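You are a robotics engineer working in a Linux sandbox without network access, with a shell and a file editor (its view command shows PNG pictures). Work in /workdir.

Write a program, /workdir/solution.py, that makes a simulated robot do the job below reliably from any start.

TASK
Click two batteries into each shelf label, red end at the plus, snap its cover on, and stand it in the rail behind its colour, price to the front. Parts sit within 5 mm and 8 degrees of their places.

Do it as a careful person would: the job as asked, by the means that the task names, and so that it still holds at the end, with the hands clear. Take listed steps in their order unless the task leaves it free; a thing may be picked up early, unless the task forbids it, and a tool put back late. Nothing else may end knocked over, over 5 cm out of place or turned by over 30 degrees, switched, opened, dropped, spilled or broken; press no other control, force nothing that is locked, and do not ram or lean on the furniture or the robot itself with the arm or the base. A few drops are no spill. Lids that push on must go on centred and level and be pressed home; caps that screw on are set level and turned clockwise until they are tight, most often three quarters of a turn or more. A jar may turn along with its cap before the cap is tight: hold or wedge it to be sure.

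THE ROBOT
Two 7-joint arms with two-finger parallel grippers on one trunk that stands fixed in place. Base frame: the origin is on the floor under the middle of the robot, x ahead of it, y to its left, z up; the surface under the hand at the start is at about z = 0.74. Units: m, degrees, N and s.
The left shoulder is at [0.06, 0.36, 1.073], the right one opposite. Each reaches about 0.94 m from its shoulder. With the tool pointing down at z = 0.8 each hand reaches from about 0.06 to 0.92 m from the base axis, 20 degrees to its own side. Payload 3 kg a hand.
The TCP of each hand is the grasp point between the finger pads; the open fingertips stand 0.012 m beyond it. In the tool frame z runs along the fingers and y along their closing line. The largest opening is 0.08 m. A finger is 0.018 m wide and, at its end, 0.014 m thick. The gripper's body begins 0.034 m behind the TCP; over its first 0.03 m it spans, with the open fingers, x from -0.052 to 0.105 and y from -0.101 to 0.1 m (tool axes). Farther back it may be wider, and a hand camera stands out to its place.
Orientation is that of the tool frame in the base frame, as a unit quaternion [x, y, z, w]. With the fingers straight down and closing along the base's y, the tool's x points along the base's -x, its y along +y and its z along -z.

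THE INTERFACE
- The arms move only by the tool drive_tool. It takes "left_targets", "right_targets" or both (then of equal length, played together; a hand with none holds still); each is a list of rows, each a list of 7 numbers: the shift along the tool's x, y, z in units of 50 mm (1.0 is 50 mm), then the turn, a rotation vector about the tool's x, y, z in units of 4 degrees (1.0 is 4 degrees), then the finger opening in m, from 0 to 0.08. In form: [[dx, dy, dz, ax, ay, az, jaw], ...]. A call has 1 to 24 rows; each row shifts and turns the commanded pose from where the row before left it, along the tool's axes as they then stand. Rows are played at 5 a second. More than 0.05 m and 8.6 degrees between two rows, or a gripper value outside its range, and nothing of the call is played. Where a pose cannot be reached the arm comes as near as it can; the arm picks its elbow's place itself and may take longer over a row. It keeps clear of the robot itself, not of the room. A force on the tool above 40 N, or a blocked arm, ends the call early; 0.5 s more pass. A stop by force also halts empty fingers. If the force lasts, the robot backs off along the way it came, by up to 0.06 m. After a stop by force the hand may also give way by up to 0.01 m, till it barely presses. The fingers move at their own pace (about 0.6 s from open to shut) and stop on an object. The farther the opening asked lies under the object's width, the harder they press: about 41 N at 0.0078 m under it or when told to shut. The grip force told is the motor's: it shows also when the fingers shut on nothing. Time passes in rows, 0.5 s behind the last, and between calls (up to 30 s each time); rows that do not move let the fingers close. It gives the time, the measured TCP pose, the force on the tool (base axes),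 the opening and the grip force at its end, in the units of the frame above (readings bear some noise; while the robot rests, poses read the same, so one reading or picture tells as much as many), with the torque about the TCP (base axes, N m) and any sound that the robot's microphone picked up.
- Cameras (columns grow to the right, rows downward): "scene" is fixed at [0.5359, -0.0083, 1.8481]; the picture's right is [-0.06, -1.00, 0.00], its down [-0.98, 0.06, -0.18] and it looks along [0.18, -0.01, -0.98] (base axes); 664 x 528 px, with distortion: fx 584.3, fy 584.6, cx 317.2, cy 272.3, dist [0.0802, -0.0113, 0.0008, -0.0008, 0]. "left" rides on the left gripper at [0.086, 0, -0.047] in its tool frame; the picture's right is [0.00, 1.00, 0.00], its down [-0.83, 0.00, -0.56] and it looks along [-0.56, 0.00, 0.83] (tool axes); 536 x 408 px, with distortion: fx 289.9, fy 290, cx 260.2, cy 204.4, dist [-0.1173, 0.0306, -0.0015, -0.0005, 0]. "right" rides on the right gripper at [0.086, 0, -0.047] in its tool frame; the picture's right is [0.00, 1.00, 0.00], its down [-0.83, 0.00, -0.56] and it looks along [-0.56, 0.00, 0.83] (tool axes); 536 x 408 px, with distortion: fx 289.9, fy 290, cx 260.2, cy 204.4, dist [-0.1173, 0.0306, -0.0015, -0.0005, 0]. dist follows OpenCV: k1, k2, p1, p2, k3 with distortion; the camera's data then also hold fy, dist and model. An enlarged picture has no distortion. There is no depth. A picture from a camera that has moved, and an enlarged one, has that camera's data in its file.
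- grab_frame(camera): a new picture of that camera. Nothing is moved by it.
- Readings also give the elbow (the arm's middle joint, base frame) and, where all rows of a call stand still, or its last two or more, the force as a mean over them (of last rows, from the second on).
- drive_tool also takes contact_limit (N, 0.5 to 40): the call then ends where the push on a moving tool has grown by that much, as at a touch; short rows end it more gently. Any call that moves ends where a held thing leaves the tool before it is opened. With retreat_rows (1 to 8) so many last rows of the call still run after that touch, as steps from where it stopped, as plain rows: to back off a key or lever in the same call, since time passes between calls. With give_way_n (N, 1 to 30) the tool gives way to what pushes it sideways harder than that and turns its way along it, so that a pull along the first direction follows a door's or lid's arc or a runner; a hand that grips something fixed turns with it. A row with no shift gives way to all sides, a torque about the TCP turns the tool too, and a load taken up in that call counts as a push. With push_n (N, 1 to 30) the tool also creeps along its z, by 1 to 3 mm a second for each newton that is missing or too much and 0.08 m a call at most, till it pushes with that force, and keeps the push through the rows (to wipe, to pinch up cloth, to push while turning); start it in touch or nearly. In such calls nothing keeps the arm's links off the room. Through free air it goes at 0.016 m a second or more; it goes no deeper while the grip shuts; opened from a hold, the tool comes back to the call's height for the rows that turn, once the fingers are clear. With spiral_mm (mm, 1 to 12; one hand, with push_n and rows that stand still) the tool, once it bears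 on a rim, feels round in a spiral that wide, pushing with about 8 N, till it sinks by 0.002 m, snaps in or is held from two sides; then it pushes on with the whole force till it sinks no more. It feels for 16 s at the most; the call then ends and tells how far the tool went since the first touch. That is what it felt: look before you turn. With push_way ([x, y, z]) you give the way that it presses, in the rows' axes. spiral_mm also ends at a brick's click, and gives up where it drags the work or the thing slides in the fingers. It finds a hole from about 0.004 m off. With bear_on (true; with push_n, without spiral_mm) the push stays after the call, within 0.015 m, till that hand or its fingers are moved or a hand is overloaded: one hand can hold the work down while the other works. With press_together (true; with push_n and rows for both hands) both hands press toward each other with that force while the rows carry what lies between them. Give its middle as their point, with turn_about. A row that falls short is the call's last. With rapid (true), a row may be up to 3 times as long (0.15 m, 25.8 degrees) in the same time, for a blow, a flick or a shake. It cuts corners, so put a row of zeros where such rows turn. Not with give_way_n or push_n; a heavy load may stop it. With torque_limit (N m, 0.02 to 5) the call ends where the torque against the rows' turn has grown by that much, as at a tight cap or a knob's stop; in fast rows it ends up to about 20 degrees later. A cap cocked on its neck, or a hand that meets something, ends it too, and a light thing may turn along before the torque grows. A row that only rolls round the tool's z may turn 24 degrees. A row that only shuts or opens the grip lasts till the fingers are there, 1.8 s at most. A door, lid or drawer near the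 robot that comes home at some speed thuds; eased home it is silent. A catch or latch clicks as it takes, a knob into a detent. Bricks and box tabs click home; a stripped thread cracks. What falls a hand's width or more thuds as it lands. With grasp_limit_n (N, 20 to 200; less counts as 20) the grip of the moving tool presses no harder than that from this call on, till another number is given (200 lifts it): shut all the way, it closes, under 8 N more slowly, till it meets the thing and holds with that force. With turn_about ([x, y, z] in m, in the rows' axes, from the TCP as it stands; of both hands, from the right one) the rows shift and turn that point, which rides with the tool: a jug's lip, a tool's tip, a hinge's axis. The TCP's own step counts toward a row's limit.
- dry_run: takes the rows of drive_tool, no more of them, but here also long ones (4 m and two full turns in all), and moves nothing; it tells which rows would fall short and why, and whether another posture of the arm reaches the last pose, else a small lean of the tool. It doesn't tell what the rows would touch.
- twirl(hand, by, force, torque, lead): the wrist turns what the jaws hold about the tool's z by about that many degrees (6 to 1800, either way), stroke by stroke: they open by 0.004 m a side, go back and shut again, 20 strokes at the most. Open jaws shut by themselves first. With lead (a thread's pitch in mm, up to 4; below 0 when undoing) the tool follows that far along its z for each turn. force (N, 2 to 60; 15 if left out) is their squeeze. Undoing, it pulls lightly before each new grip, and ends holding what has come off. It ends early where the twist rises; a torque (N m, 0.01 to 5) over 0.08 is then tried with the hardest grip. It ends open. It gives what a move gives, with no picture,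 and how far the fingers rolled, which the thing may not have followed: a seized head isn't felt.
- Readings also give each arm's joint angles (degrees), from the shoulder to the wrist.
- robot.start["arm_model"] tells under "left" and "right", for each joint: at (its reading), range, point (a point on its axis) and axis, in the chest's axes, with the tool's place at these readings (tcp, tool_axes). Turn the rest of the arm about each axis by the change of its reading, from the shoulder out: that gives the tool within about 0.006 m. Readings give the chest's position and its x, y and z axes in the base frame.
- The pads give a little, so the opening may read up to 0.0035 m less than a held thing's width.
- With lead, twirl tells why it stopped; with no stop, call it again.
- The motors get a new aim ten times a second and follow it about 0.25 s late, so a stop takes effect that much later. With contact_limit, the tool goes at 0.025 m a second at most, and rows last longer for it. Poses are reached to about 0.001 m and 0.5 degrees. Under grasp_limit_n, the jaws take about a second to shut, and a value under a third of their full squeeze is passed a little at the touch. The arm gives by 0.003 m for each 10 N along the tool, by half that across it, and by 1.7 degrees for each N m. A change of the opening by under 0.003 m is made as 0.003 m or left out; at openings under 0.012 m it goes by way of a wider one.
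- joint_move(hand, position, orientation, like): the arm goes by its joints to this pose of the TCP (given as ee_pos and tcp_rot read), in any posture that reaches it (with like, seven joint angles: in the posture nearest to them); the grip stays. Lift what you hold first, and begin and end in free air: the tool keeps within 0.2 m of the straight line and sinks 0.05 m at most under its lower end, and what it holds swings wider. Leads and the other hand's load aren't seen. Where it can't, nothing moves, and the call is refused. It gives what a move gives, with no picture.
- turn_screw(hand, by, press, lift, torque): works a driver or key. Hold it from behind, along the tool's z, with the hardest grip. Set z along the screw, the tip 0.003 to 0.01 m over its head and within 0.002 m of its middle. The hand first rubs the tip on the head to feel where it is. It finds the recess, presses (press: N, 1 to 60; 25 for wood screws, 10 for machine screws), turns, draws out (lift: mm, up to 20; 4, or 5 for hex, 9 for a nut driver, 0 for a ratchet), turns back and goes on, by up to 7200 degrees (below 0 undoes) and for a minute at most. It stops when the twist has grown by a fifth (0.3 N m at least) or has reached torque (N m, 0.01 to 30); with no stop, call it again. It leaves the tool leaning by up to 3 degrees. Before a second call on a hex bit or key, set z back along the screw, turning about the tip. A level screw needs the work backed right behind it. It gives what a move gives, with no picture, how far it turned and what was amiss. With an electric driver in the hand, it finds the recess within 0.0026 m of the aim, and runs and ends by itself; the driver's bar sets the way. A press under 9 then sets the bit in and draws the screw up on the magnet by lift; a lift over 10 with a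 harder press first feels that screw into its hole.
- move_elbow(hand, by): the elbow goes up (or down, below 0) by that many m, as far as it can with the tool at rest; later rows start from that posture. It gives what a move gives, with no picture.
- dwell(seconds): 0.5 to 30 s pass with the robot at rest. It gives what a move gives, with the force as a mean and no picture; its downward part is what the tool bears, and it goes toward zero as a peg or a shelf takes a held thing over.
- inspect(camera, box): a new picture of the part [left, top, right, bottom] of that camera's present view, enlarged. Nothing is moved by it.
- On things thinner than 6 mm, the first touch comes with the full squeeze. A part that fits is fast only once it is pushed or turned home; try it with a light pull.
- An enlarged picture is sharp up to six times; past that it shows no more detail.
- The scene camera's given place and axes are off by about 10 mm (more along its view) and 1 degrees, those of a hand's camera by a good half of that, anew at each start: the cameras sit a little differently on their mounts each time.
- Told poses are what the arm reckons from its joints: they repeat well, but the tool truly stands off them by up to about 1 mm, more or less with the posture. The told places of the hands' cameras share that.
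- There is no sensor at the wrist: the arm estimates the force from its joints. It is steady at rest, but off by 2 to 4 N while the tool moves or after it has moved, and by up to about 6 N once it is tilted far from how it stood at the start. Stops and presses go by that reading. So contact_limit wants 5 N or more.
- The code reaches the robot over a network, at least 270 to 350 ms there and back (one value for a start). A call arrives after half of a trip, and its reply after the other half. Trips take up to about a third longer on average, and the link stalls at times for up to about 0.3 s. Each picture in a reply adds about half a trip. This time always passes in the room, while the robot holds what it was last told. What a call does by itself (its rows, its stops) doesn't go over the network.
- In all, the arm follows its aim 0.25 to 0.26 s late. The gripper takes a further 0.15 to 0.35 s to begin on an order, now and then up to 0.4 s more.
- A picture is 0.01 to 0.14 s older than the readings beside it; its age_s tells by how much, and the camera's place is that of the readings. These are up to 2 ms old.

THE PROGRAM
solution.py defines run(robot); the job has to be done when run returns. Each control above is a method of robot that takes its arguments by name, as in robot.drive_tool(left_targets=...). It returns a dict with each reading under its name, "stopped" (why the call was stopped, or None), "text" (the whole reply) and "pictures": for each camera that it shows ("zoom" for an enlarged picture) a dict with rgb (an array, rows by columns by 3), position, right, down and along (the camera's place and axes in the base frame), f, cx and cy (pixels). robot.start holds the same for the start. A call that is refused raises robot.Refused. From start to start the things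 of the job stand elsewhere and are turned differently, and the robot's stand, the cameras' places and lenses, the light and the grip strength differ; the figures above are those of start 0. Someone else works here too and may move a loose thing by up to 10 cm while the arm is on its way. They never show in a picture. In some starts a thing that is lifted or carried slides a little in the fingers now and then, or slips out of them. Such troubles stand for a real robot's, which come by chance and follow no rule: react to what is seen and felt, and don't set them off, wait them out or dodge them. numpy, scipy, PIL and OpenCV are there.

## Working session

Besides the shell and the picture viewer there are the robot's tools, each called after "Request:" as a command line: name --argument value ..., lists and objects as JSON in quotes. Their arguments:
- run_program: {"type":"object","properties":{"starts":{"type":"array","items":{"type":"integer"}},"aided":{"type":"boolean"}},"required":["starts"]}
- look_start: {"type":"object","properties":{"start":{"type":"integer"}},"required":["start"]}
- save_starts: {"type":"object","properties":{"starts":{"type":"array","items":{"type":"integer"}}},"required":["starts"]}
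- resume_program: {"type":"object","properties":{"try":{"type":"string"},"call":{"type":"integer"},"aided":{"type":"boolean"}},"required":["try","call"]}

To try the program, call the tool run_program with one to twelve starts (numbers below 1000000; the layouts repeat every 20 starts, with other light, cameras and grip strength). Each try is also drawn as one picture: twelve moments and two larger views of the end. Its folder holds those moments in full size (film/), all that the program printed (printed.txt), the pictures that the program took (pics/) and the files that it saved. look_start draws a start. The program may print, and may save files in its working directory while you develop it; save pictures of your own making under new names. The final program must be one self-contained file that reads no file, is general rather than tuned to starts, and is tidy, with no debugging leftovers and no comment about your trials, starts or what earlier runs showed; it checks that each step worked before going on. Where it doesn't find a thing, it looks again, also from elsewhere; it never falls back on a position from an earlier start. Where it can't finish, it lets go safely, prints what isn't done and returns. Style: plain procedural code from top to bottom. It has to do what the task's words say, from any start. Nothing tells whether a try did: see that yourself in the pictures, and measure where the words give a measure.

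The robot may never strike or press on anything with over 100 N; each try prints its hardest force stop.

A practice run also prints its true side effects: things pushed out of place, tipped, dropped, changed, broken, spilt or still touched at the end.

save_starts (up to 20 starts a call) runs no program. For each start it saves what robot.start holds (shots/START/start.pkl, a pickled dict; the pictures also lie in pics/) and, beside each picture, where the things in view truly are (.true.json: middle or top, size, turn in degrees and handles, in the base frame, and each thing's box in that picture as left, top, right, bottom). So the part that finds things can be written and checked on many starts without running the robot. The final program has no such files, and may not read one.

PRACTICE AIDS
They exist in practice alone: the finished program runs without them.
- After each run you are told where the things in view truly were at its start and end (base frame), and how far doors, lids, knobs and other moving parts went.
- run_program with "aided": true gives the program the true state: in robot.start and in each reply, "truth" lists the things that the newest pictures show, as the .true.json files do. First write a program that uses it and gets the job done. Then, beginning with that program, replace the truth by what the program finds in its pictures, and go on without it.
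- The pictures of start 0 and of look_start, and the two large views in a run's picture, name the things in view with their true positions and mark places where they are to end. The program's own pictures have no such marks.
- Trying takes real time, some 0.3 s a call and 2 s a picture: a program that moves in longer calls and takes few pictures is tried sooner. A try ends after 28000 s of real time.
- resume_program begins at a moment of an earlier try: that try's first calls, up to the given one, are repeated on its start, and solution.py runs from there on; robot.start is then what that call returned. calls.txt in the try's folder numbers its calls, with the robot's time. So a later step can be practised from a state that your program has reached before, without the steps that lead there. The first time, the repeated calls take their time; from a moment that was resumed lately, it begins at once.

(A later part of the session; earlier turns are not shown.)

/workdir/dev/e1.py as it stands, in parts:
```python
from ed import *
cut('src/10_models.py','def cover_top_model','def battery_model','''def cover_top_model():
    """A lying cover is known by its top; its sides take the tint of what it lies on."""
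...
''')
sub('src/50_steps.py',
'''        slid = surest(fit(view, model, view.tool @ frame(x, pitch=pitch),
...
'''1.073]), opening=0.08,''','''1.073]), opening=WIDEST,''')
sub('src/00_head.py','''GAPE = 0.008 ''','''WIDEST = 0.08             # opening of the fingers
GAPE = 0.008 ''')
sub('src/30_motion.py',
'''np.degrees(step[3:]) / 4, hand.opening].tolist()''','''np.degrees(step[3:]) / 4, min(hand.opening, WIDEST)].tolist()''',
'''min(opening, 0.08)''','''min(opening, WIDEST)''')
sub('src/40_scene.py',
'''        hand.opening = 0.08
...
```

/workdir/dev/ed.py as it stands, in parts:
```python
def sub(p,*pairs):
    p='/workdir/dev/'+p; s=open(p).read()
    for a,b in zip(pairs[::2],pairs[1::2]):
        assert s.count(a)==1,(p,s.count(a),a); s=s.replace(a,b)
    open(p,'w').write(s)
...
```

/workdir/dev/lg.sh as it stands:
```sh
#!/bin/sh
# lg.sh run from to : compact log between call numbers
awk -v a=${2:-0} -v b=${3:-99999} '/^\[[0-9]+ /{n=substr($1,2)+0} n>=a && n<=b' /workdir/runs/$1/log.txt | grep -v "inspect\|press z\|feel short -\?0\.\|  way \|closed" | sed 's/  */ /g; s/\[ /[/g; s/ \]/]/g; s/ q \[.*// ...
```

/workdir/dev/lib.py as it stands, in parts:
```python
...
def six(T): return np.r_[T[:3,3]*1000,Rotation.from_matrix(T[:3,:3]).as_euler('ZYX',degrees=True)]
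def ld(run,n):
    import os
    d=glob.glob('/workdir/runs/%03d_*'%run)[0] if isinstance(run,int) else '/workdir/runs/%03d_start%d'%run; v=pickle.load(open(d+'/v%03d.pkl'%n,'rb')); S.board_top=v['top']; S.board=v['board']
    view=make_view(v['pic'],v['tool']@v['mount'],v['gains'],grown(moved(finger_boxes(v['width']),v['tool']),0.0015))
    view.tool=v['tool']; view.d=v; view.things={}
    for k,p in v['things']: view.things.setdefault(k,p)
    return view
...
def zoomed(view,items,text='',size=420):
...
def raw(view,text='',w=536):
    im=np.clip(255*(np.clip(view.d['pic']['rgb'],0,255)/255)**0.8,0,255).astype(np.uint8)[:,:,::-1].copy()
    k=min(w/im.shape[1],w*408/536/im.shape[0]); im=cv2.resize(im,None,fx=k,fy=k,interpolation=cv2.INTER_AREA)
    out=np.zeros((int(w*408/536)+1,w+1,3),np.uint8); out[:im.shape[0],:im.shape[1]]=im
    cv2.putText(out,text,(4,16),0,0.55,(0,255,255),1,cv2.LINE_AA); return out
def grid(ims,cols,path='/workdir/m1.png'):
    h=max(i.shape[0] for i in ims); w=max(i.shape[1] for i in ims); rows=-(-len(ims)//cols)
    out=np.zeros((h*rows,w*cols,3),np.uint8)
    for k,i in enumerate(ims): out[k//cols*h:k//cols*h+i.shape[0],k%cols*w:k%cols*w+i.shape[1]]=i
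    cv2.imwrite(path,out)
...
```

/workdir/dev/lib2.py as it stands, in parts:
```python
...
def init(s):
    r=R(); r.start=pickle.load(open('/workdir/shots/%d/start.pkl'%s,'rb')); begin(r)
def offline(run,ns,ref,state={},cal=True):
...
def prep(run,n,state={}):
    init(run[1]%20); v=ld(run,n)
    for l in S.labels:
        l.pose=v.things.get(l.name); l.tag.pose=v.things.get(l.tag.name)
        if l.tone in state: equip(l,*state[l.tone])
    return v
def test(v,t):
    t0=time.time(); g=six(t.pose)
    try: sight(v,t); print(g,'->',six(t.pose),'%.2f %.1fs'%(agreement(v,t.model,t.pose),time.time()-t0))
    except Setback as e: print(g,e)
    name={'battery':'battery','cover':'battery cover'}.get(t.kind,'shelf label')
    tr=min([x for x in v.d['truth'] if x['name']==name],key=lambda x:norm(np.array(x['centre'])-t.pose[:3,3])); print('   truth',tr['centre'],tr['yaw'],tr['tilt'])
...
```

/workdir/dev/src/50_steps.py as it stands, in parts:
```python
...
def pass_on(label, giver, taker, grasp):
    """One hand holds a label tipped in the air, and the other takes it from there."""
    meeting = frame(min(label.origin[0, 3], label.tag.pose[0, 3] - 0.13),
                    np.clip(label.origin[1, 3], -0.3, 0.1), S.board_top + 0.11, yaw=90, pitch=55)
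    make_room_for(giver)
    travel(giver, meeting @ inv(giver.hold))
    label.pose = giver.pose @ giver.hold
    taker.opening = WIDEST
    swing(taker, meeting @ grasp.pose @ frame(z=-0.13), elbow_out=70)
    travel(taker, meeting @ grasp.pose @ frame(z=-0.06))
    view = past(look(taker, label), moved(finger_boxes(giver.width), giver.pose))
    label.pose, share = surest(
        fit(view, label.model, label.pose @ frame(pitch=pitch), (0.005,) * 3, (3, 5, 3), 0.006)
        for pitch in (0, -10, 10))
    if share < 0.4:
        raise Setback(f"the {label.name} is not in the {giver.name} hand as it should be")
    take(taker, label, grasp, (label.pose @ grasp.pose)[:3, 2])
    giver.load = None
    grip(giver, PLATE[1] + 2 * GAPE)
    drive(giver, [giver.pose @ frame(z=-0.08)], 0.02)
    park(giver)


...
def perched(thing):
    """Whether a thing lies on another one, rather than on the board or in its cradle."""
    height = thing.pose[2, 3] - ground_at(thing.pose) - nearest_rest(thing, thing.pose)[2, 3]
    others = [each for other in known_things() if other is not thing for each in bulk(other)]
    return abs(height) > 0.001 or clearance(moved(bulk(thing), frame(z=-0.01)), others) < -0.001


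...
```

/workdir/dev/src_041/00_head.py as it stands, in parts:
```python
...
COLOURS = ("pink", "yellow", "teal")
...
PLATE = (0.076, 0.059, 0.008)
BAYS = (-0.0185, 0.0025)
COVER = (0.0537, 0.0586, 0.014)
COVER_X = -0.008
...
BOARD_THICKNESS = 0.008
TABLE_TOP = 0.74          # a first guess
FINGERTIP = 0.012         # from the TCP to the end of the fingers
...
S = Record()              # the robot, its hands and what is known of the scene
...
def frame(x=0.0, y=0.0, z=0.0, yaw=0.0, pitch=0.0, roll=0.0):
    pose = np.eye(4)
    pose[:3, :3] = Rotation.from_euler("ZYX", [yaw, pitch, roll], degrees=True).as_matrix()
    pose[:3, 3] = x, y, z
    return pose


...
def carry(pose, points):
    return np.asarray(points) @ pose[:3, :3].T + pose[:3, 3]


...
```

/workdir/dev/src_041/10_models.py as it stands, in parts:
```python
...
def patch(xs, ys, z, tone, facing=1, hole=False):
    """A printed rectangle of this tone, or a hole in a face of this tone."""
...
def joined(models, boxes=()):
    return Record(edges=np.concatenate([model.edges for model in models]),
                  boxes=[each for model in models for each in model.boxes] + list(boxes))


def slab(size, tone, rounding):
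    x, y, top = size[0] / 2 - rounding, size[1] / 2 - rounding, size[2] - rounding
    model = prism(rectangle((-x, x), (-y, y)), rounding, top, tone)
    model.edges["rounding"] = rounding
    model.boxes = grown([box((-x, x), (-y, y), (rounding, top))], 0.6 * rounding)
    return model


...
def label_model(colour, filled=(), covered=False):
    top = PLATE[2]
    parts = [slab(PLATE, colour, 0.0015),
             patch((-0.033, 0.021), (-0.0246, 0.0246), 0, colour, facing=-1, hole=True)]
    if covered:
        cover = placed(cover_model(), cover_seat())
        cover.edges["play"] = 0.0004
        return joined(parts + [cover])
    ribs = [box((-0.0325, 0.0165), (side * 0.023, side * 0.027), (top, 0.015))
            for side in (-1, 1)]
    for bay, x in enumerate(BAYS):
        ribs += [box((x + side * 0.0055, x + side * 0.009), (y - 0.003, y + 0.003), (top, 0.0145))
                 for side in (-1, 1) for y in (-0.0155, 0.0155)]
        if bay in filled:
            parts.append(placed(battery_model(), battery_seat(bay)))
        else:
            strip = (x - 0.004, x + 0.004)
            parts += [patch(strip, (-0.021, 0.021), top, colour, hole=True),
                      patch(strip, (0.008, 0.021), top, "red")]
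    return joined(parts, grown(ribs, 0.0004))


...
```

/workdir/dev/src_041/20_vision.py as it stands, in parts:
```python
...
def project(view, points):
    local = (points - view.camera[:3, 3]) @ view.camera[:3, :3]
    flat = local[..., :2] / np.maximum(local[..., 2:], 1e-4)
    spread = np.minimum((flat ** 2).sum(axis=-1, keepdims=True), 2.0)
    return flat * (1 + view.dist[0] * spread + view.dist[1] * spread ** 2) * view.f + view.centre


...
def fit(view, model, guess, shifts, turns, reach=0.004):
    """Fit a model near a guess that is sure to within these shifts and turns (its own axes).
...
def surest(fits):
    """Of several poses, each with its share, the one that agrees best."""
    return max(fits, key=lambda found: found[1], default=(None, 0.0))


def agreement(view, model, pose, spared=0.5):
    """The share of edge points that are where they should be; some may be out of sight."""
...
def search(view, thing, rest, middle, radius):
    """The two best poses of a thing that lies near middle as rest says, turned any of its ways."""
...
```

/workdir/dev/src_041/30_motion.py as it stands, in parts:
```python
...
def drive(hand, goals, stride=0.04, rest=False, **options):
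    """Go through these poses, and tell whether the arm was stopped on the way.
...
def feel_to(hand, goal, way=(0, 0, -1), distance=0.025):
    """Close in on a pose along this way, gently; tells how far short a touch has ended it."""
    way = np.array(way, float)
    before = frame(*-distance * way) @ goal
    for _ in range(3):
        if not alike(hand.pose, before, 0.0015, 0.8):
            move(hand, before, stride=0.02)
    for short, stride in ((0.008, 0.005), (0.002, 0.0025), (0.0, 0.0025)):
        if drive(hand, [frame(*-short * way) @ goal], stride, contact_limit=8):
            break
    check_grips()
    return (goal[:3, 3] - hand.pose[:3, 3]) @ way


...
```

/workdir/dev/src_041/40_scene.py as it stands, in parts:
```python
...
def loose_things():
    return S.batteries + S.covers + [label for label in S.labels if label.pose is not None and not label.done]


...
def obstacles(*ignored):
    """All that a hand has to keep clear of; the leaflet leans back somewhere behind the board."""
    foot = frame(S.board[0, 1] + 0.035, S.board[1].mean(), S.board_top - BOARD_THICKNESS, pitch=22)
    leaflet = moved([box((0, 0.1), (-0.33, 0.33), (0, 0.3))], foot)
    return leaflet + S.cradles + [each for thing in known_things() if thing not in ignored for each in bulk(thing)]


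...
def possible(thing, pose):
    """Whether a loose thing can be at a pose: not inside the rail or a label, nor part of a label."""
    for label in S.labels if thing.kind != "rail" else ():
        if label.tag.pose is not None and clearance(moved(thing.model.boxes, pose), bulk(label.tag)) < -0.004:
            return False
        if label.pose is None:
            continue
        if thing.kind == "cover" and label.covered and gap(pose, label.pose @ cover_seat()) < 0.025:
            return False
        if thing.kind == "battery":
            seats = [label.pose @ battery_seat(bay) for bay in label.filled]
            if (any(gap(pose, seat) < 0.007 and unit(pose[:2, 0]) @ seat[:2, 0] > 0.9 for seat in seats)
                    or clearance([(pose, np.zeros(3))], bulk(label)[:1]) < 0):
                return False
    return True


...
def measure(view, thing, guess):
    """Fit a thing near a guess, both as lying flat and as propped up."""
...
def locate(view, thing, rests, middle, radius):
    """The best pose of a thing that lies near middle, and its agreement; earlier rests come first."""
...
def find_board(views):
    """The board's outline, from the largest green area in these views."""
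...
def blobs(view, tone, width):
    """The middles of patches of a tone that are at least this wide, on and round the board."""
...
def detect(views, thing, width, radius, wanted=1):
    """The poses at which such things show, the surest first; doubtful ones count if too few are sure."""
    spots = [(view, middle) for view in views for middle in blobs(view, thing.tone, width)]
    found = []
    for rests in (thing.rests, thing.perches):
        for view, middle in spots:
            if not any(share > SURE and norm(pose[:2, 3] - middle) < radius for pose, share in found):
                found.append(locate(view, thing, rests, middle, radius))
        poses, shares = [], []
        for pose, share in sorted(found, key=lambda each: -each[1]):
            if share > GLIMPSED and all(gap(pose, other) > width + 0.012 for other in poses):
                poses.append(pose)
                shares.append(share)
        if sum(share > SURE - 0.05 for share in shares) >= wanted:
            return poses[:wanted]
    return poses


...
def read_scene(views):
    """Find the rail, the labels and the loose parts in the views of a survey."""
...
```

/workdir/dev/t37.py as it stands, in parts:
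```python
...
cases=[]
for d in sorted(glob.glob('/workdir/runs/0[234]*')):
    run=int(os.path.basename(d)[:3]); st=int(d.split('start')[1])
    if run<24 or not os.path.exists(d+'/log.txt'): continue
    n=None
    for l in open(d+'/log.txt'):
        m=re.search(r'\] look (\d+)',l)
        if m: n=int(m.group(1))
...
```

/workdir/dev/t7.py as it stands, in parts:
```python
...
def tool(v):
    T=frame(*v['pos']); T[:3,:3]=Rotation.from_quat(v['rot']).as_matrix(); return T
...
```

View /workdir/m1.png

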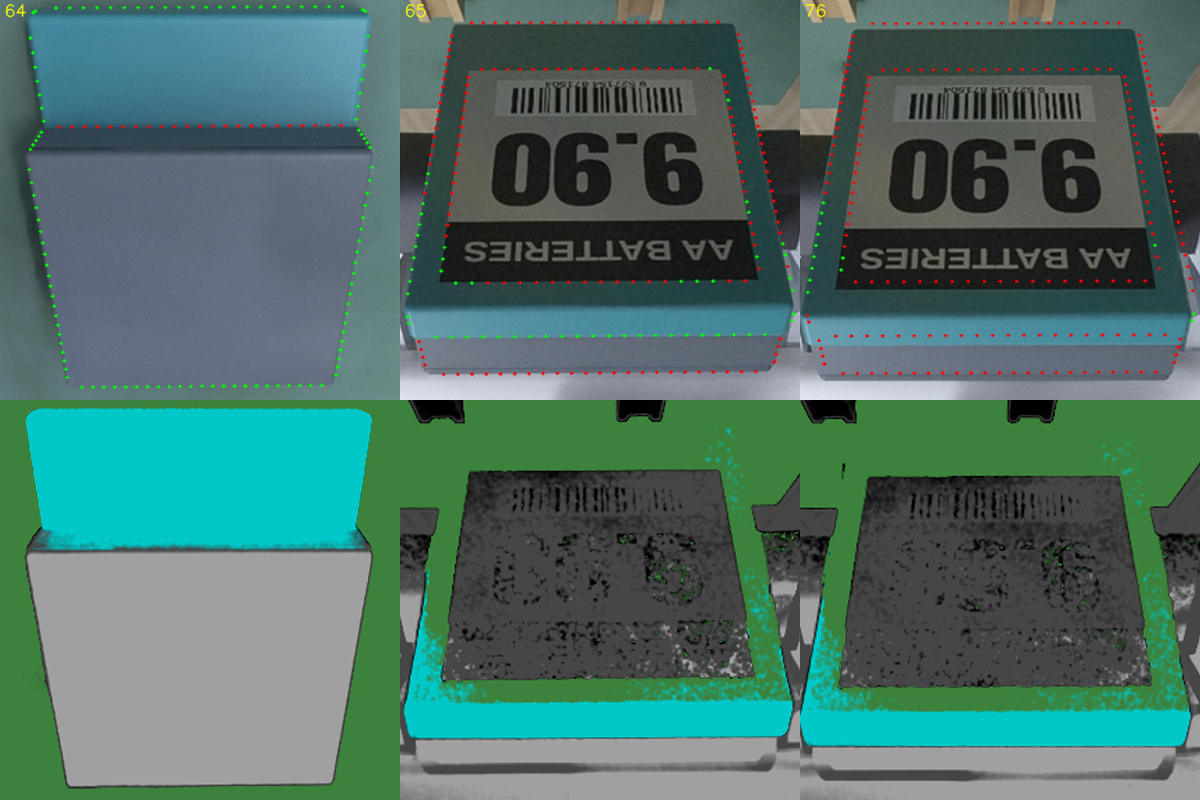

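```bash
cd /workdir/dev; cat > t41.py <<'E'
exec(open('lib2.py').read())
import os
cases=[]
for d in sorted(glob.glob('/workdir/runs/0[234]*')):
    run=int(os.path.basename(d)[:3]); st=int(d.split('start')[1])
    if run<26 or not os.path.exists(d+'/log.txt'): continue
    col=None; p=False
    for l in open(d+'/log.txt'):
        m=re.search(r'== take_by_the_head (\w+)',l)
        if m: col=m.group(1)
        if '  pass left -> right' in l: p=True
        m=re.search(r'\] look (\d+)',l)
        if m and p: cases.append((run,st,int(m.group(1)),col)); p=False
pickle.dump(cases,open('pass.pkl','wb')); print(len(cases))
out={c:[] for c in COLOURS}
for run,st,n,col in cases:
    v=prep((run,st),n,{col:([0,1],True)}); l=S.labels[COLOURS.index(col)]
    if v.d['hand']!='right' or l.pose is None: continue
    pose,share=surest(fit(v,l.model,l.pose@frame(pitch=p),(0.005,)*3,(3,5,3),0.006) for p in (0,))
    if col=='teal':
        px=project(v,carry(pose,[(x,y,0) for x in (0.026,0.03,0.033) for y in (-0.015,0,0.015)])).round().astype(int); px=np.clip(px,0,np.array(v.rgb.shape[1::-1])-1)
        rgb=np.median(v.rgb[px[:,1],px[:,0]],axis=0); hue=cv2.cvtColor(rgb[None,None].astype(np.float32),cv2.COLOR_RGB2HSV)[0,0,0]
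        g=v.rgb[:60][v.tones[:60,:,7]>0.8]; b=np.median(g,axis=0) if len(g) else np.zeros(3); bh=cv2.cvtColor(b[None,None].astype(np.float32),cv2.COLOR_RGB2HSV)[0,0,0]
        if share<0.75: print(run,st,n,'%.2f'%share,rgb.round(),'hue %.0f str %.2f'%(hue,(rgb.max()-rgb.min())/(rgb.max()+6)),'| board',b.round(),'hue %.0f str %.2f'%(bh,(b.max()-b.min())/(b.max()+6)))
    out[col].append(share)
for c in out: print(c,len(out[c]),np.sort(out[c])[:12],np.median(out[c]))
E
time python3 t41.py
```

```text
150
28 26 115 0.67 [30. 63. 59.] hue 172 str 0.48 | board [ 84. 117. 104.] hue 156 str 0.27
28 27 111 0.44 [26. 55. 50.] hue 170 str 0.47 | board [ 82. 116. 100.] hue 153 str 0.28
40 51 50 0.59 [40. 65. 59.] hue 166 str 0.36 | board [69. 95. 85.] hue 156 str 0.26
41 52 50 0.65 [30. 54. 50.] hue 171 str 0.41 | board [54. 74. 64.] hue 151 str 0.25
41 54 79 0.49 [29. 62. 57.] hue 171 str 0.49 | board [ 77. 106.  90.] hue 148 str 0.26
41 68 50 0.58 [22. 49. 45.] hue 172 str 0.48 | board [65. 87. 73.] hue 143 str 0.24
42 85 65 0.25 [32. 48. 39.] hue 146 str 0.30 | board [60. 85. 75.] hue 156 str 0.27
42 85 76 0.21 [33. 50. 42.] hue 150 str 0.31 | board [63. 88. 78.] hue 155 str 0.27
42 85 89 0.40 [32. 51. 43.] hue 155 str 0.33 | board [69. 97. 85.] hue 155 str 0.27
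42 99 75 0.48 [33. 60. 57.] hue 172 str 0.42 | board [ 78. 107.  93.] hue 150 str 0.26
pink 53 [0.79 0.81 0.85 0.85 0.85 0.85 0.85 0.85 0.85 0.85 0.86 0.86] 0.8571428571428571
yellow 45 [0.85 0.85 0.86 0.86 0.86 0.86 0.86 0.86 0.86 0.86 0.86 0.86] 0.8571428571428571
teal 44 [0.21 0.25 0.4  0.44 0.48 0.49 0.58 0.59 0.65 0.67 0.78 0.8 ] 0.847926267281106
real	0m51.005s
user	0m50.708s
sys	0m0.580s
```

```bash
cd /workdir/dev; cat > t42.py <<'E'
exec(open('lib2.py').read())
from multiprocessing import Pool
cases=pickle.load(open('pass.pkl','rb'))
disp=patch((-0.033, 0.021), (-0.0246, 0.0246), 0, "grey", facing=-1)
def one(c):
    run,st,n,col=c
    v=prep((run,st),n,{col:([0,1],True)}); l=S.labels[COLOURS.index(col)]
    if v.d['hand']!='right' or l.pose is None: return
    ts=[t for t in v.d['truth'] if t['name']=='shelf label']
    if not ts: return
    t=min(ts,key=lambda t:norm(np.array(t['centre'])-l.pose[:3,3]))
    o=[]
    for m in (l.model,joined([l.model,disp]),joined([disp],l.model.boxes)):
        pose,share=surest(fit(v,m,l.pose@frame(pitch=p),(0.005,)*3,(3,5,3),0.006) for p in (0,-10,10))
        o.append(np.r_[share,(carry(pose,(0,0,0.0075))-t['centre'])*1000,np.degrees(np.arccos(pose[2,2]))-t['tilt']])
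    return c,np.array(o)
with Pool(2) as p: res=[r for r in p.map(one,cases) if r]
A=np.array([o for c,o in res])
for k in range(3): print(k,'share low',np.sort(A[:,k,0])[:8],'rms',np.sqrt((A[:,k,1:]**2).mean(0)),'max',np.abs(A[:,k,1:]).max(0))
for c,o in res:
    if o[:,0].min()<0.6 or np.abs(o[:,1:]).max()>3: print(c,*o.round(2))
E
time python3 t42.py; cd ..; python3 - <<'E'
import glob,re,numpy as np
o={}
for f in sorted(glob.glob('runs/0[34]*/log.txt')):
    col=None
    for l in open(f):
        m=re.search(r'== check_standing (\w+)',l)
        if m: col=m.group(1)
        m=re.search(r'  stands .*\[([0-9.]+)\]$',l)
        if m: o.setdefault(col,[]).append((float(m.group(1)),f[5:16]))
for c in o: print(c,len(o[c]),sorted(o[c])[:8])
E
```

```text
0 share low [0.22 0.25 0.41 0.45 0.48 0.49 0.59 0.59] rms [0.6  0.75 0.53 0.48] max [2.57 2.04 1.85 3.51]
1 share low [0.41 0.45 0.53 0.57 0.6  0.62 0.68 0.7 ] rms [0.6  0.74 0.52 0.36] max [2.57 2.2  1.7  0.86]
2 share low [0.69 0.93 0.95 0.96 0.96 0.97 0.97 0.97] rms [0.61 0.92 0.59 0.52] max [2.59 2.78 1.84 3.61]
(28, 27, 111, 'teal') [ 0.45 -0.21 -0.27  0.68 -0.54] [ 0.6  -0.21  0.18  0.07  0.62] [ 1.   -0.2   0.47 -0.05  0.68]
(40, 51, 50, 'teal') [ 0.59  0.99 -1.14  0.15  0.09] [ 0.7   0.97 -0.95  0.01  0.14] [ 1.    0.96 -0.54 -0.16  0.27]
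(41, 54, 79, 'teal') [ 0.49  0.08  0.56  0.52 -0.28] [ 0.53  0.07  0.7   0.4  -0.11] [ 0.69 -0.01  2.78 -1.27 -3.61]
(41, 68, 50, 'teal') [ 0.59 -0.25 -0.75  0.37 -0.36] [ 0.68 -0.23 -0.5   0.25 -0.36] [ 0.96 -0.21 -0.08  0.07 -0.28]
(42, 85, 65, 'teal') [ 0.25 -0.54 -0.39 -0.52  0.88] [ 0.45 -0.51 -0.09 -0.42  0.2 ] [ 0.99 -0.5   0.18 -0.55  0.08]
(42, 85, 76, 'teal') [ 0.22 -0.35  1.67  1.85 -3.51] [ 0.41 -0.4   0.76  0.16  0.37] [ 0.98 -0.41  1.03  0.    0.23]
(42, 85, 89, 'teal') [ 0.41 -0.43  0.1   0.05  0.91] [ 0.57 -0.48  0.34  0.03  0.52] [ 1.   -0.48  0.61 -0.09  0.5 ]
(42, 99, 75, 'teal') [ 0.48 -0.46 -0.55  0.36 -0.26] [ 0.62 -0.49 -0.32  0.27 -0.31] [ 1.   -0.49  0.03  0.14 -0.24]
yellow 76 [(0.79, '030_start31'), (0.79, '042_start83'), (0.8, '030_start31'), (0.8, '039_start43'), (0.8, '039_start43'), (0.8, '042_start83'), (0.81, '033_start35'), (0.81, '033_start35')]
teal 74 [(0.79, '040_start48'), (0.79, '040_start48'), (0.79, '042_start98'), (0.79, '042_start99'), (0.8, '039_start37'), (0.8, '039_start48'), (0.8, '042_start99'), (0.81, '039_start37')]
pink 72 [(0.76, '041_start55'), (0.77, '041_start57'), (0.77, '041_start57'), (0.77, '042_start84'), (0.78, '041_start46'), (0.78, '041_start46'), (0.78, '042_start84'), (0.79, '030_start31')]
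real	0m47.978s
user	1m27.638s
sys	0m0.889s
```

```bash
cd /workdir/dev; python3 - <<'E'
from ed import *
sub('src/00_head.py','''BAYS = (-0.0185, 0.0025)
''','''DISPLAY = (-0.033, 0.021), (-0.0246, 0.0246)
BAYS = (-0.0185, 0.0025)
''')
sub('src/10_models.py','''    parts = [slab(PLATE, colour, 0.0015),
             patch((-0.033, 0.021), (-0.0246, 0.0246), 0, colour, facing=-1, hole=True)]
''','''    parts = [slab(PLATE, colour, 0.0015), patch(*DISPLAY, 0, colour, facing=-1, hole=True)]
''')
sub('src/50_steps.py','''    label.pose, share = surest(
        fit(view, label.model, label.pose @ frame(pitch=pitch), (0.005,) * 3, (3, 5, 3), 0.006)
        for pitch in (0, -10, 10))
    if share < 0.4:
''','''    model = joined([label.model, patch(*DISPLAY, 0, "grey", facing=-1)])     # the shaded face shows little colour
    label.pose, share = surest(fit(view, model, label.pose @ frame(pitch=pitch), (0.005,) * 3, (3, 5, 3), 0.006)
                               for pitch in (0, -10, 10))
    if share < 0.33:
''')
sub('src/30_motion.py','''    """Close in on a pose along this way, gently; tells how far short a touch has ended it."""
''','''    """Close in on a pose along this way, gently; tells how far short a touch has ended it.

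    The force is only an estimate, so an early touch has to be felt twice.
    """
''','''    for short, stride in ((0.008, 0.005), (0.002, 0.0025), (0.0, 0.0025)):
        if drive(hand, [frame(*-short * way) @ goal], stride, contact_limit=8):
            break
''','''    for short, stride, touches in ((0.008, 0.005, 2), (0.002, 0.0025, 1), (0.0, 0.0025, 1)):
        if all(drive(hand, [frame(*-short * way) @ goal], stride, contact_limit=8) for _ in range(touches)):
            break
''')
E
cd ..; grep -B3 "feel short" runs/0[234]*/log.txt | grep -B1 "feel short [0-9]*\.[0-9] " | grep -A1 "force on the tool changed" | grep "feel short" | sed 's/  */ /g' | awk '{for(i=1;i<=NF;i++) if($i=="short" && $(i+1)>2) print}' | cut -c1-170
```

```text
runs/021_start26/log.txt:[320 660s] feel short 5.4 off [-0.6 0.5 -5.4 0.1 0.2 -0. ] F -1.7
runs/021_start26/log.txt:[337 700s] feel short 5.0 off [ 0. 0.7 -5. 0.1 -0.2 0.5] F -2.0
runs/028_start27/log.txt:[571 1130s] feel short 4.0 off [ 0.5 0.4 -4. -0.1 0.2 0.2] F 0.6
runs/028_start27/log.txt:[575 1139s] feel short 4.8 off [ 0.1 -0.1 -4.8 -0.1 0.2 -0.2] F -1.4
runs/030_start30/log.txt:[436 952s] feel short 2.8 off [-0.6 -0.4 -2.8 -0.2 0.3 -0.4] F 3.8
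runs/030_start34/log.txt:[323 754s] feel short 13.8 off [ -0. -1.5 -13.8 -0.1 -0.2 0.2] F 0.2
runs/030_start34/log.txt:[422 984s] feel short 14.8 off [ -0.7 -1. -14.8 0. 0.1 0.4] F 2.2
runs/033_start33/log.txt:[449 970s] feel short 15.9 off [-11.4 -2.1 -11. 0.5 0.1 0.2] F -0.5
runs/033_start36/log.txt:[307 726s] feel short 14.8 off [ -1. 0.3 -14.8 0. 0.2 0.4] F 0.3
runs/033_start36/log.txt:[342 819s] feel short 12.7 off [ -0.1 -0.2 -12.7 -0.2 0.1 0.1] F 0.0
runs/033_start36/log.txt:[377 915s] feel short 12.3 off [ -0.7 -0.5 -12.3 -0.2 -0.2 0.5] F 0.8
runs/033_start36/log.txt:[414 1003s] feel short 2.9 off [ 0.4 -0.5 -2.9 -0.2 -0.1 0.2] F 0.6
runs/033_start36/log.txt:[450 1097s] feel short 3.7 off [ 0.5 -0.7 -3.7 0. 0. 0.2] F 1.4
runs/041_start54/log.txt:[274 513s] feel short 9.9 off [ 1.8 1.1 -9.7 -0. -0.3 -0. ] F -1.4
runs/041_start54/log.txt:[279 524s] feel short 4.5 off [-0.2 0.5 -4.5 0.1 -0.1 -0.2] F -0.9
runs/042_start81/log.txt:[175 378s] feel short 15.0 off [ 0.3 0.4 -15. -0. 0. 0.3] F 2.5
```

```bash
cd /workdir; W=200 dev/lg.sh 042_start81 0 50 | head -50
```

```text
[0 0s] == survey 
[6 6s] look 1 left
[8 9s] look 2 left
[11 16s] look 3 right
[13 19s] look 4 right
[15 30s] look 5 right
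[17 33s] look 6 right
[19 35s] look 7 right
[21 38s] look 8 right
[23 42s] look 9 right
[25 48s] look 10 right
[25 48s] calibrated right [85.6 -5.6 -47.8 89.8 -0.2 -34.] level 748.8 [0.99, 0.99, 0.53, 1.0, 1.0, 0.6, 0.99, 0.99, 0.55, 1.0, 1.0, 0.61, 1.0, 1.0, 0.49]
[27 83s] * joint_move [] None []
[27 83s] swung right [0. -26. -12. 158. -7. 48. -6.]
[29 87s] look 11 left
[31 90s] look 12 left
[33 93s] look 13 left
[35 96s] look 14 left
[37 100s] look 15 left
[39 106s] look 16 left
[39 106s] calibrated left [86.1 0.6 -55.6 90.3 0.4 -34.3] level 747.3 [0.97, 0.97, 0.57, 0.98, 0.98, 0.53, 0.99, 0.99, 0.5, 0.99, 0.99, 0.54, 1.0, 1.0, 0.4]
[39 106s] scene board [[465.0, 800.0], [-570.0, 275.0]] 
 pink label [587. -259.4 748. 0.1] 
 yellow label [585.1 -40.2 748. -0.2] 
 teal label [855. -348.8 751.7 82.9] 
 pink tag [701.9 -54.2 760.5 0.2] 
 yellow tag [702.3 -149.2 760.5 0.2] 
 teal tag [702.7 -244.2 760.5 0.2] 
 battery [552.2 210.7 761.2 -89.5] 
 battery [631.9 209.4 761.2 90.5] 
 battery [711.2 110. 761.2 90.8] 
 battery [631.8 111.2 761.2 -90.5] 
 battery [711.9 210.3 761.2 -90.7] 
 battery [551.8 110.2 761.2 89.4] 
 cover [543.1 -409.3 748. 0.] 
 cover [723.8 -409.8 748. 0.4] 
 cover [635.8 -545.2 748. 14.6]
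[39 106s] == lay_out yellow label
[42 144s] look 17 right
[42 144s] sight yellow label [586.7 -39.2 748. 0.1 -0. 0.] err [0.7 0.8 0.5] trueyaw 90.0 tilt 0 [0.99, 0.99]
[50 158s] look 18 right
[50 158s] load yellow label change [0. -0.2 -1. -0. 0.1 -0.] [585. -12. 779.7 89.9 -0. -0.] err [1. -0. 1.2] trueyaw 180.0 tilt 0 [0.98] w 0.0585
```

```bash
cd /workdir/dev; cp src_041/30_motion.py src/30_motion.py; cat > t43.py <<'E'
exec(open('lib2.py').read())
run=(42,81)
offline(run,[1,2,3,4],17)
views=[]
for n in (1,2,3,4):
    v=ld(run,n); v.hand=getattr(S,v.d['hand']); v.camera=v.tool@v.hand.mount; views.append(v)
S.board_top=ld(run,17).d['top']; find_board(views)
l=S.labels[2]; l.pose=None; ims=[]
for k,v in enumerate(views):
    for m in blobs(v,'teal',0.008):
        for nm,rests in (('rest',l.rests),('perch',l.perches)):
            p,s=locate(v,l,rests,m,0.04)
            print(k,m,nm,None if p is None else six(p),'%.2f'%s)
            if s>0.5: ims.append(zoomed(v,[(l.model,p)],'%d %s %.2f'%(k,nm,s),300))
grid([raw(views[2],'',450),raw(views[3],'',450)],2,'/workdir/m2.png'); grid(ims,4)
E
python3 t43.py
```

```text
(42, 81) [1, 2, 3, 4] cal 43.7s ('teal', 'yellow', 'pink') batt 6 labels [True, True, True] covers [[543.0, -409.0, 748.0, 0.0], [724.0, -410.0, 748.0, 0.0], [636.0, -545.0, 748.0, 15.0]] rail [ 702.28 -149.2   760.55    0.23]
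1 [ 0.61 -0.15] rest [ 584.89 -152.05  748.05   -0.29    0.      0.  ] 0.73
1 [ 0.61 -0.15] perch [ 584.9  -152.04  748.05   -0.29    0.      0.  ] 0.70
1 [ 0.7  -0.27] rest None 0.00
1 [ 0.7  -0.27] perch None 0.00
1 [ 0.55 -0.15] rest [ 584.89 -151.99  748.05   -0.4     0.      0.  ] 0.73
1 [ 0.55 -0.15] perch [ 584.9  -152.02  748.05   -0.32    0.      0.  ] 0.70
1 [ 0.7  -0.24] rest None 0.00
1 [ 0.7  -0.24] perch None 0.00
1 [ 0.6  -0.12] rest [ 584.89 -152.04  748.05   -0.27    0.      0.  ] 0.73
1 [ 0.6  -0.12] perch [ 584.9  -152.02  748.05   -0.32    0.      0.  ] 0.70
1 [ 0.58 -0.17] rest [ 584.89 -152.06  748.05   -0.26    0.      0.  ] 0.73
1 [ 0.58 -0.17] perch [ 584.89 -152.06  748.05   -0.29    0.      0.  ] 0.70
1 [ 0.57 -0.12] rest [ 584.89 -152.05  748.05   -0.33    0.      0.  ] 0.73
1 [ 0.57 -0.12] perch [ 584.9  -152.05  748.05   -0.3     0.      0.  ] 0.70
2 [ 0.61 -0.16] rest [ 587.06 -148.43  748.05    0.46   -0.     -0.  ] 0.72
2 [ 0.61 -0.16] perch [ 587.06 -148.05  748.05    0.8    -0.     -0.  ] 0.74
2 [ 0.58 -0.15] rest [ 587.05 -148.6   748.05    0.14   -0.     -0.  ] 0.72
2 [ 0.58 -0.15] perch [ 587.12 -148.    748.05    0.57   -0.     -0.  ] 0.75
2 [ 0.56 -0.17] rest [ 587.05 -147.07  748.05    0.44   -0.     -0.  ] 0.72
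2 [ 0.56 -0.17] perch [ 587.05 -147.96  748.05    0.73   -0.     -0.  ] 0.74
2 [ 0.71 -0.26] rest None 0.00
2 [ 0.71 -0.26] perch None 0.00
2 [ 0.55 -0.14] rest [ 587.03 -147.58  748.05    1.01   -0.     -0.  ] 0.74
2 [ 0.55 -0.14] perch [ 587.05 -147.04  748.05    0.26   -0.     -0.  ] 0.69
2 [ 0.71 -0.23] rest None 0.00
2 [ 0.71 -0.23] perch None 0.00
2 [ 0.61 -0.13] rest [ 587.09 -148.61  748.05    0.18   -0.     -0.  ] 0.72
2 [ 0.61 -0.13] perch [ 587.03 -147.54  748.05    1.     -0.     -0.  ] 0.73
2 [ 0.84 -0.36] rest [ 848.25 -338.06  740.05   -9.66    0.      0.  ] 0.24
2 [ 0.84 -0.36] perch [ 855.   -348.83  751.65   82.86   -2.07   23.23] 0.76
2 [ 0.58 -0.13] rest [ 587.03 -147.57  748.05    0.84   -0.     -0.  ] 0.73
2 [ 0.58 -0.13] perch [ 587.06 -147.04  748.05    0.36   -0.     -0.  ] 0.69
2 [ 0.85 -0.34] rest [ 897.42 -347.27  740.05 -103.94   -0.      0.  ] 0.31
2 [ 0.85 -0.34] perch [ 856.98 -336.79  751.37 -103.88   -1.24  -22.99] 0.75
3 [ 0.84 -0.36] rest None 0.00
3 [ 0.84 -0.36] perch [ 827.47 -326.51  755.65  -40.12    2.9   -16.02] 0.58
```

View /workdir/m2.png

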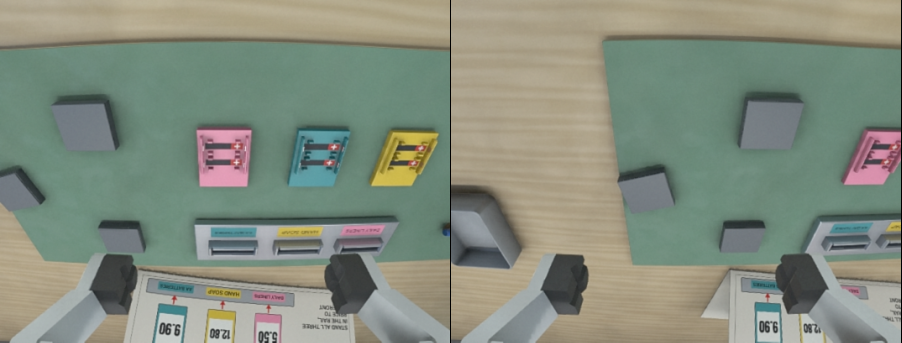

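View /workdir/m1.png

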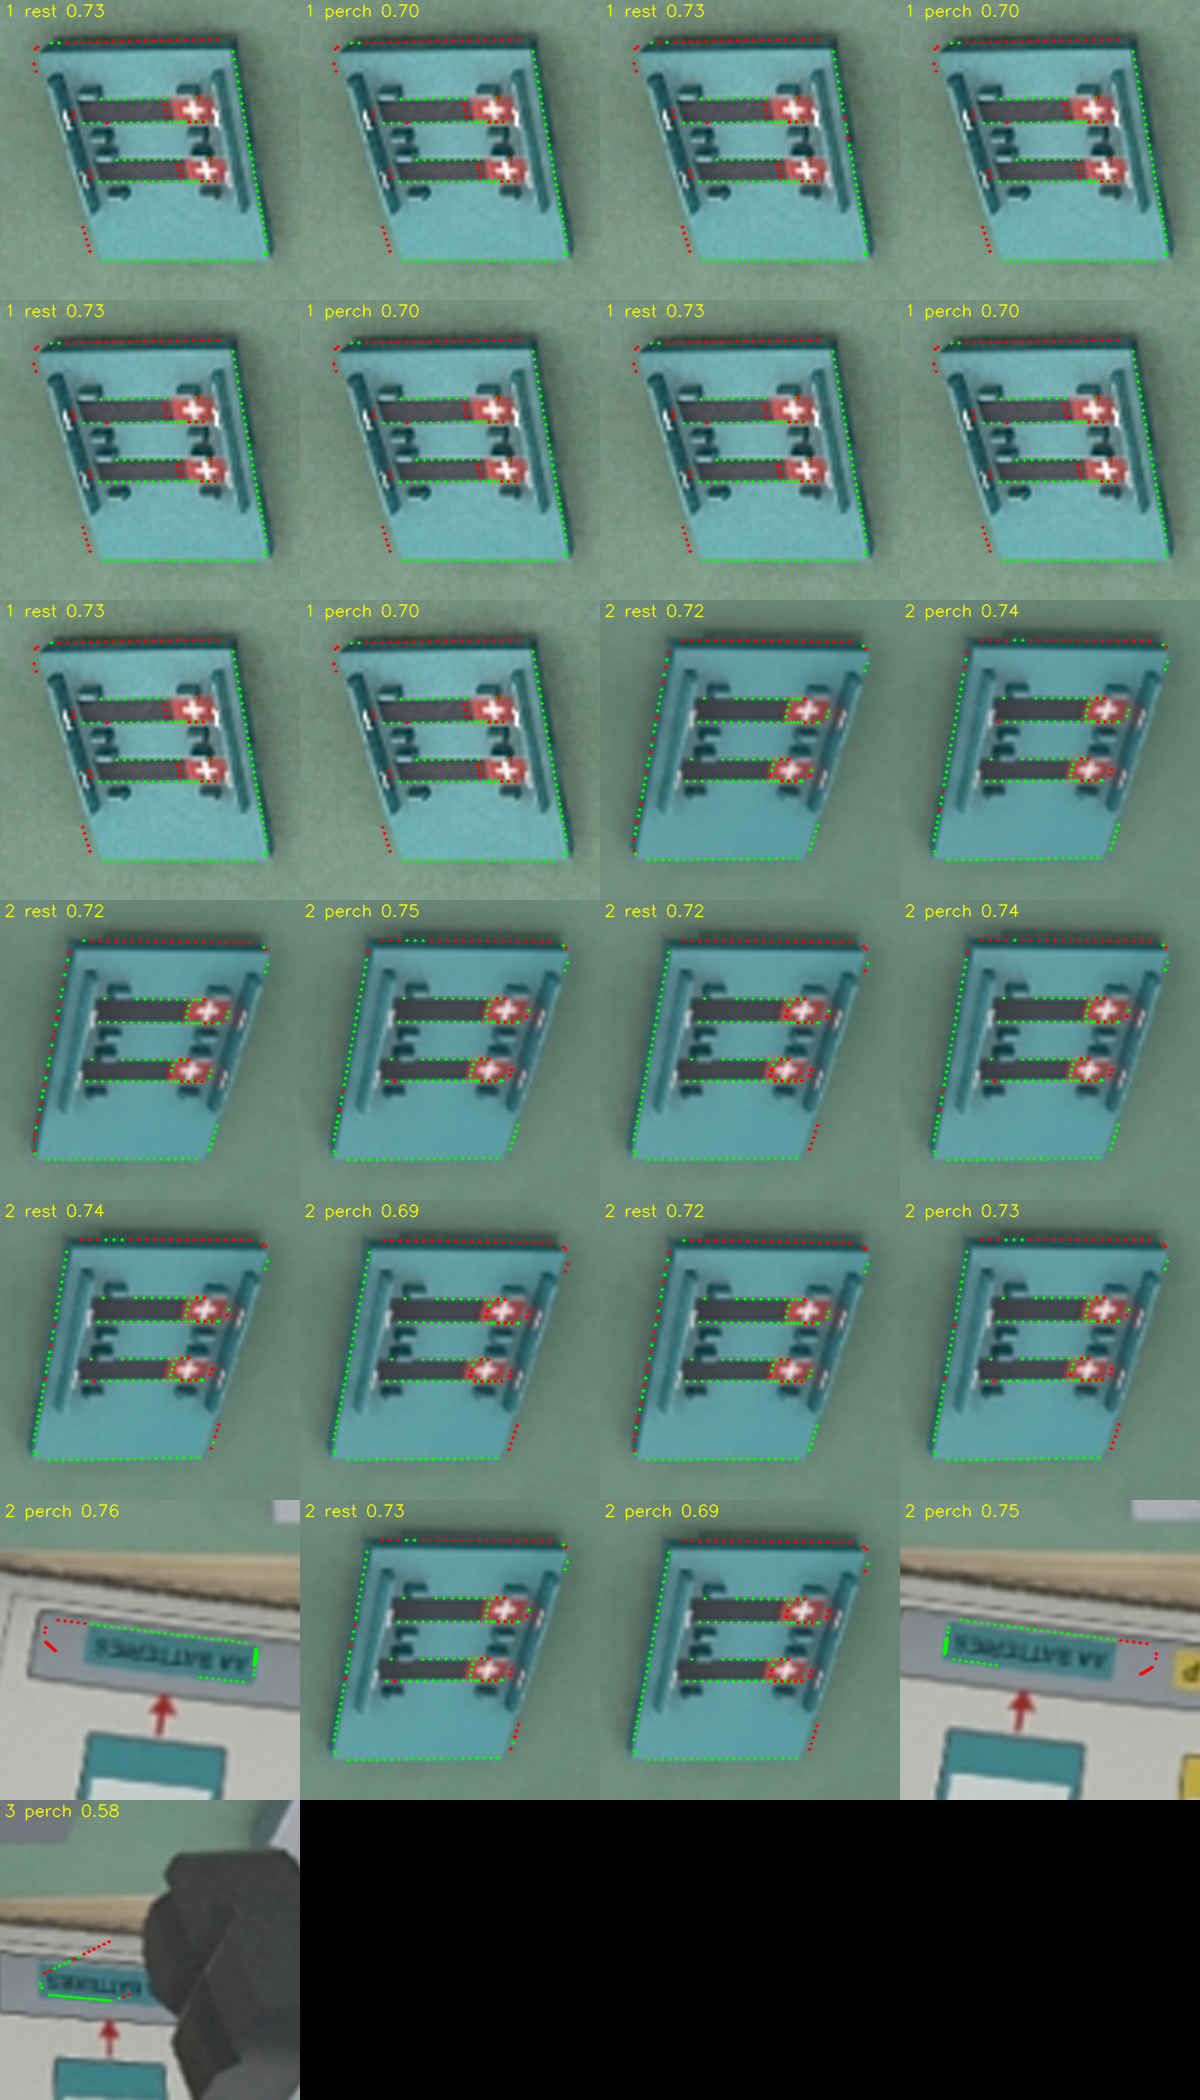

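```bash
cd /workdir/dev; python3 - <<'E'
from ed import *
sub('src/40_scene.py','''        for pose, share in sorted(found, key=lambda each: -each[1]):
''','''        for pose, share in sorted(found, key=credit, reverse=True):
''','''    """Whether a loose thing can be at a pose: not inside the rail or a label, nor part of a label."""
''','''    """Whether a loose thing can be at a pose: not inside the rail or a label, nor part of a label.

    What seems to lie well behind the board is a picture on the leaflet, unless it can have rolled there.
    """
    if thing.kind != "battery" and pose[0, 3] > S.board[0, 1] + LEAFLET_GAP:
        return False
''','''    foot = frame(S.board[0, 1] + 0.035, S.board''','''    foot = frame(S.board[0, 1] + LEAFLET_GAP, S.board''')
sub('src/00_head.py','''TABLE_TOP = ''','''LEAFLET_GAP = 0.035       # the leaflet stands at least this far behind the board
TABLE_TOP = ''')
E
cat > t44.py <<'E'
exec(open('lib2.py').read())
import os
from multiprocessing import Pool
# every survey of recent aided runs, against the truth
def cases():
    for d in sorted(glob.glob('/workdir/runs/04[012]*')+glob.glob('/workdir/runs/039*')):
        yield int(os.path.basename(d)[:3]),int(d.split('start')[1])
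def one(run):
    init(run[1]%20); views=[]
    for n in (1,2,3,4):
        v=ld(run,n); v.hand=getattr(S,v.d['hand']); views.append(v)
    for n in range(17,30):
        v=ld(run,n); getattr(S,v.d['hand']).mount=v.d['mount']
    for v in views: v.camera=v.tool@v.hand.mount
    t=time.time(); find_board(views); read_scene(views); dt=time.time()-t
    truth=[x for v in views for x in v.d['truth']]
    msg=[]
    for th in loose_things():
        name={'battery':'battery','cover':'battery cover'}.get(th.kind,'shelf label')
        e=min(norm(np.array(x['centre'])[:2]-th.pose[:2,3]) for x in truth if x['name']==name)
        if e>0.004 or perched(th): msg.append((th.name,round(e*1000,1),six(th.pose).round()))
    sh=[round(max(agreement(v,l.model,measure(v,l,l.pose)[0]) if measure(v,l,l.pose)[0] is not None else 0 for v in views),2) for l in S.labels]
    return run,len(loose_things()),'%.0fs'%dt,sh,msg
with Pool(2) as p:
    for r in p.imap(one,list(cases())): print(*r)
E
time python3 t44.py
```

```text
(39, 37) 12 11s [np.float64(0.86), np.float64(0.94), np.float64(0.84)] [('battery', np.float64(5.7), array([586., 105., 761.,  90.,   0.,   0.])), ('battery', np.float64(4.7), array([505., 106., 761., -90.,   0.,  -0.])), ('battery', np.float64(7.8), array([668.,   4., 761.,  90.,   0.,  -0.])), ('battery', np.float64(5.5), array([667., 107., 761., -89.,  -0.,   0.])), ('battery', np.float64(6.3), array([587.,   5., 761., -90.,   0.,   0.])), ('battery', np.float64(6.8), array([506.,   4., 761.,  90.,   0.,  -0.])), ('pink label', np.float64(9.9), array([ 541., -369.,  748.,   -1.,   -0.,    0.])), ('yellow label', np.float64(8.3), array([ 550., -117.,  748.,  -43.,   -0.,   -0.])), ('teal label', np.float64(8.0), array([ 554., -247.,  748.,  -87.,   -0.,   -0.]))]
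(39, 38) 12 15s [np.float64(0.8), np.float64(0.87), np.float64(0.9)] [('battery', np.float64(5.4), array([557.,  56., 753.,  90.,   0.,  -0.]))]
(39, 39) 12 12s [np.float64(0.88), np.float64(0.91), np.float64(0.86)] [('battery', np.float64(5.0), array([808., 110., 761.,  90.,   0.,   0.])), ('battery', np.float64(4.9), array([808., 209., 761., -88.,  -0.,  -0.]))]
(39, 40) 12 17s [np.float64(0.78), np.float64(0.86), np.float64(0.68)] []
(39, 41) 12 15s [np.float64(0.92), np.float64(0.97), np.float64(0.85)] []
(39, 42) 12 15s [np.float64(0.87), np.float64(0.98), np.float64(0.85)] [('cover', np.float64(4.0), array([ 819., -309.,  748.,   -0.,   -0.,   -0.]))]
(39, 43) 12 12s [np.float64(0.84), np.float64(0.89), np.float64(0.88)] []
(39, 44) 12 14s [np.float64(0.88), np.float64(0.98), np.float64(0.73)] []
(39, 45) 12 15s [np.float64(0.88), np.float64(0.81), np.float64(0.68)] []
(39, 48) 12 20s [np.float64(0.8), np.float64(0.86), np.float64(0.77)] [('cover', np.float64(4.8), array([ 601., -349.,  748.,   77.,   -0.,    0.]))]
(40, 40) 12 35s [np.float64(0.79), np.float64(0.87), np.float64(0.71)] []
(40, 42) 12 17s [np.float64(0.86), np.float64(0.89), np.float64(0.79)] []
(40, 48) 12 19s [np.float64(0.79), np.float64(0.86), np.float64(0.76)] [('battery', np.float64(5.2), array([617., 157., 761.,  88.,   0.,   0.])), ('cover', np.float64(4.2), array([ 601., -352.,  748.,   76.,   -0.,   -0.])), ('yellow label', np.float64(4.2), array([ 509.,   44.,  748., -109.,    0.,   -0.]))]
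(40, 51) 12 13s [np.float64(0.84), np.float64(0.91), np.float64(0.76)] []
(41, 46) 12 15s [np.float64(0.83), np.float64(0.86), np.float64(0.76)] [('battery', np.float64(5.5), array([556., 106., 753.,  90.,   0.,   0.]))]
(41, 52) 12 15s [np.float64(0.95), np.float64(0.96), np.float64(0.87)] []
(41, 54) 12 34s [np.float64(0.94), np.float64(0.93), np.float64(0.72)] []
(41, 55) 12 13s [np.float64(0.84), np.float64(0.92), np.float64(0.93)] [('pink label', np.float64(4.2), array([ 686., -214.,  747.,   -1.,    0.,    0.]))]
(41, 57) 12 12s [np.float64(0.9), np.float64(0.93), np.float64(0.87)] []
(41, 68) 12 16s [np.float64(0.82), np.float64(0.84), np.float64(0.86)] [('battery', np.float64(5.5), array([456., 156., 753.,  90.,   0.,  -0.]))]
(42, 81) 12 33s [np.float64(0.84), np.float64(0.87), np.float64(0.74)] []
(42, 83) 12 15s [np.float64(0.8), np.float64(0.87), np.float64(0.84)] [('cover', np.float64(4.9), array([ 718., -359.,  749.,   -0.,    0.,    0.]))]
(42, 84) 12 18s [np.float64(0.96), np.float64(0.98), np.float64(0.89)] [('battery', np.float64(5.2), array([505., 105., 753.,  90.,   0.,   0.]))]
(42, 85) 12 34s [np.float64(0.85), np.float64(0.87), np.float64(0.65)] []
(42, 87) 12 16s [np.float64(0.94), np.float64(0.97), np.float64(0.81)] [('battery', np.float64(3.5), array([504., 107., 755.,  88.,   4.,  -0.]))]
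(42, 89) 12 15s [np.float64(0.84), np.float64(0.89), np.float64(0.92)] []
(42, 90) 12 15s [np.float64(0.86), np.float64(0.98), np.float64(0.88)] []
(42, 93) 12 17s [np.float64(0.82), np.float64(0.87), np.float64(0.76)] []
(42, 96) 12 19s [np.float64(0.81), np.float64(0.9), np.float64(0.76)] []
(42, 98) 12 20s [np.float64(0.81), np.float64(0.93), np.float64(0.79)] [('cover', np.float64(4.8), array([ 718., -459.,  748.,    0.,   -0.,   -0.]))]
(42, 99) 12 17s [np.float64(0.83), np.float64(0.91), np.float64(0.71)] []
real	5m10.338s
user	10m11.275s
sys	0m1.170s
```

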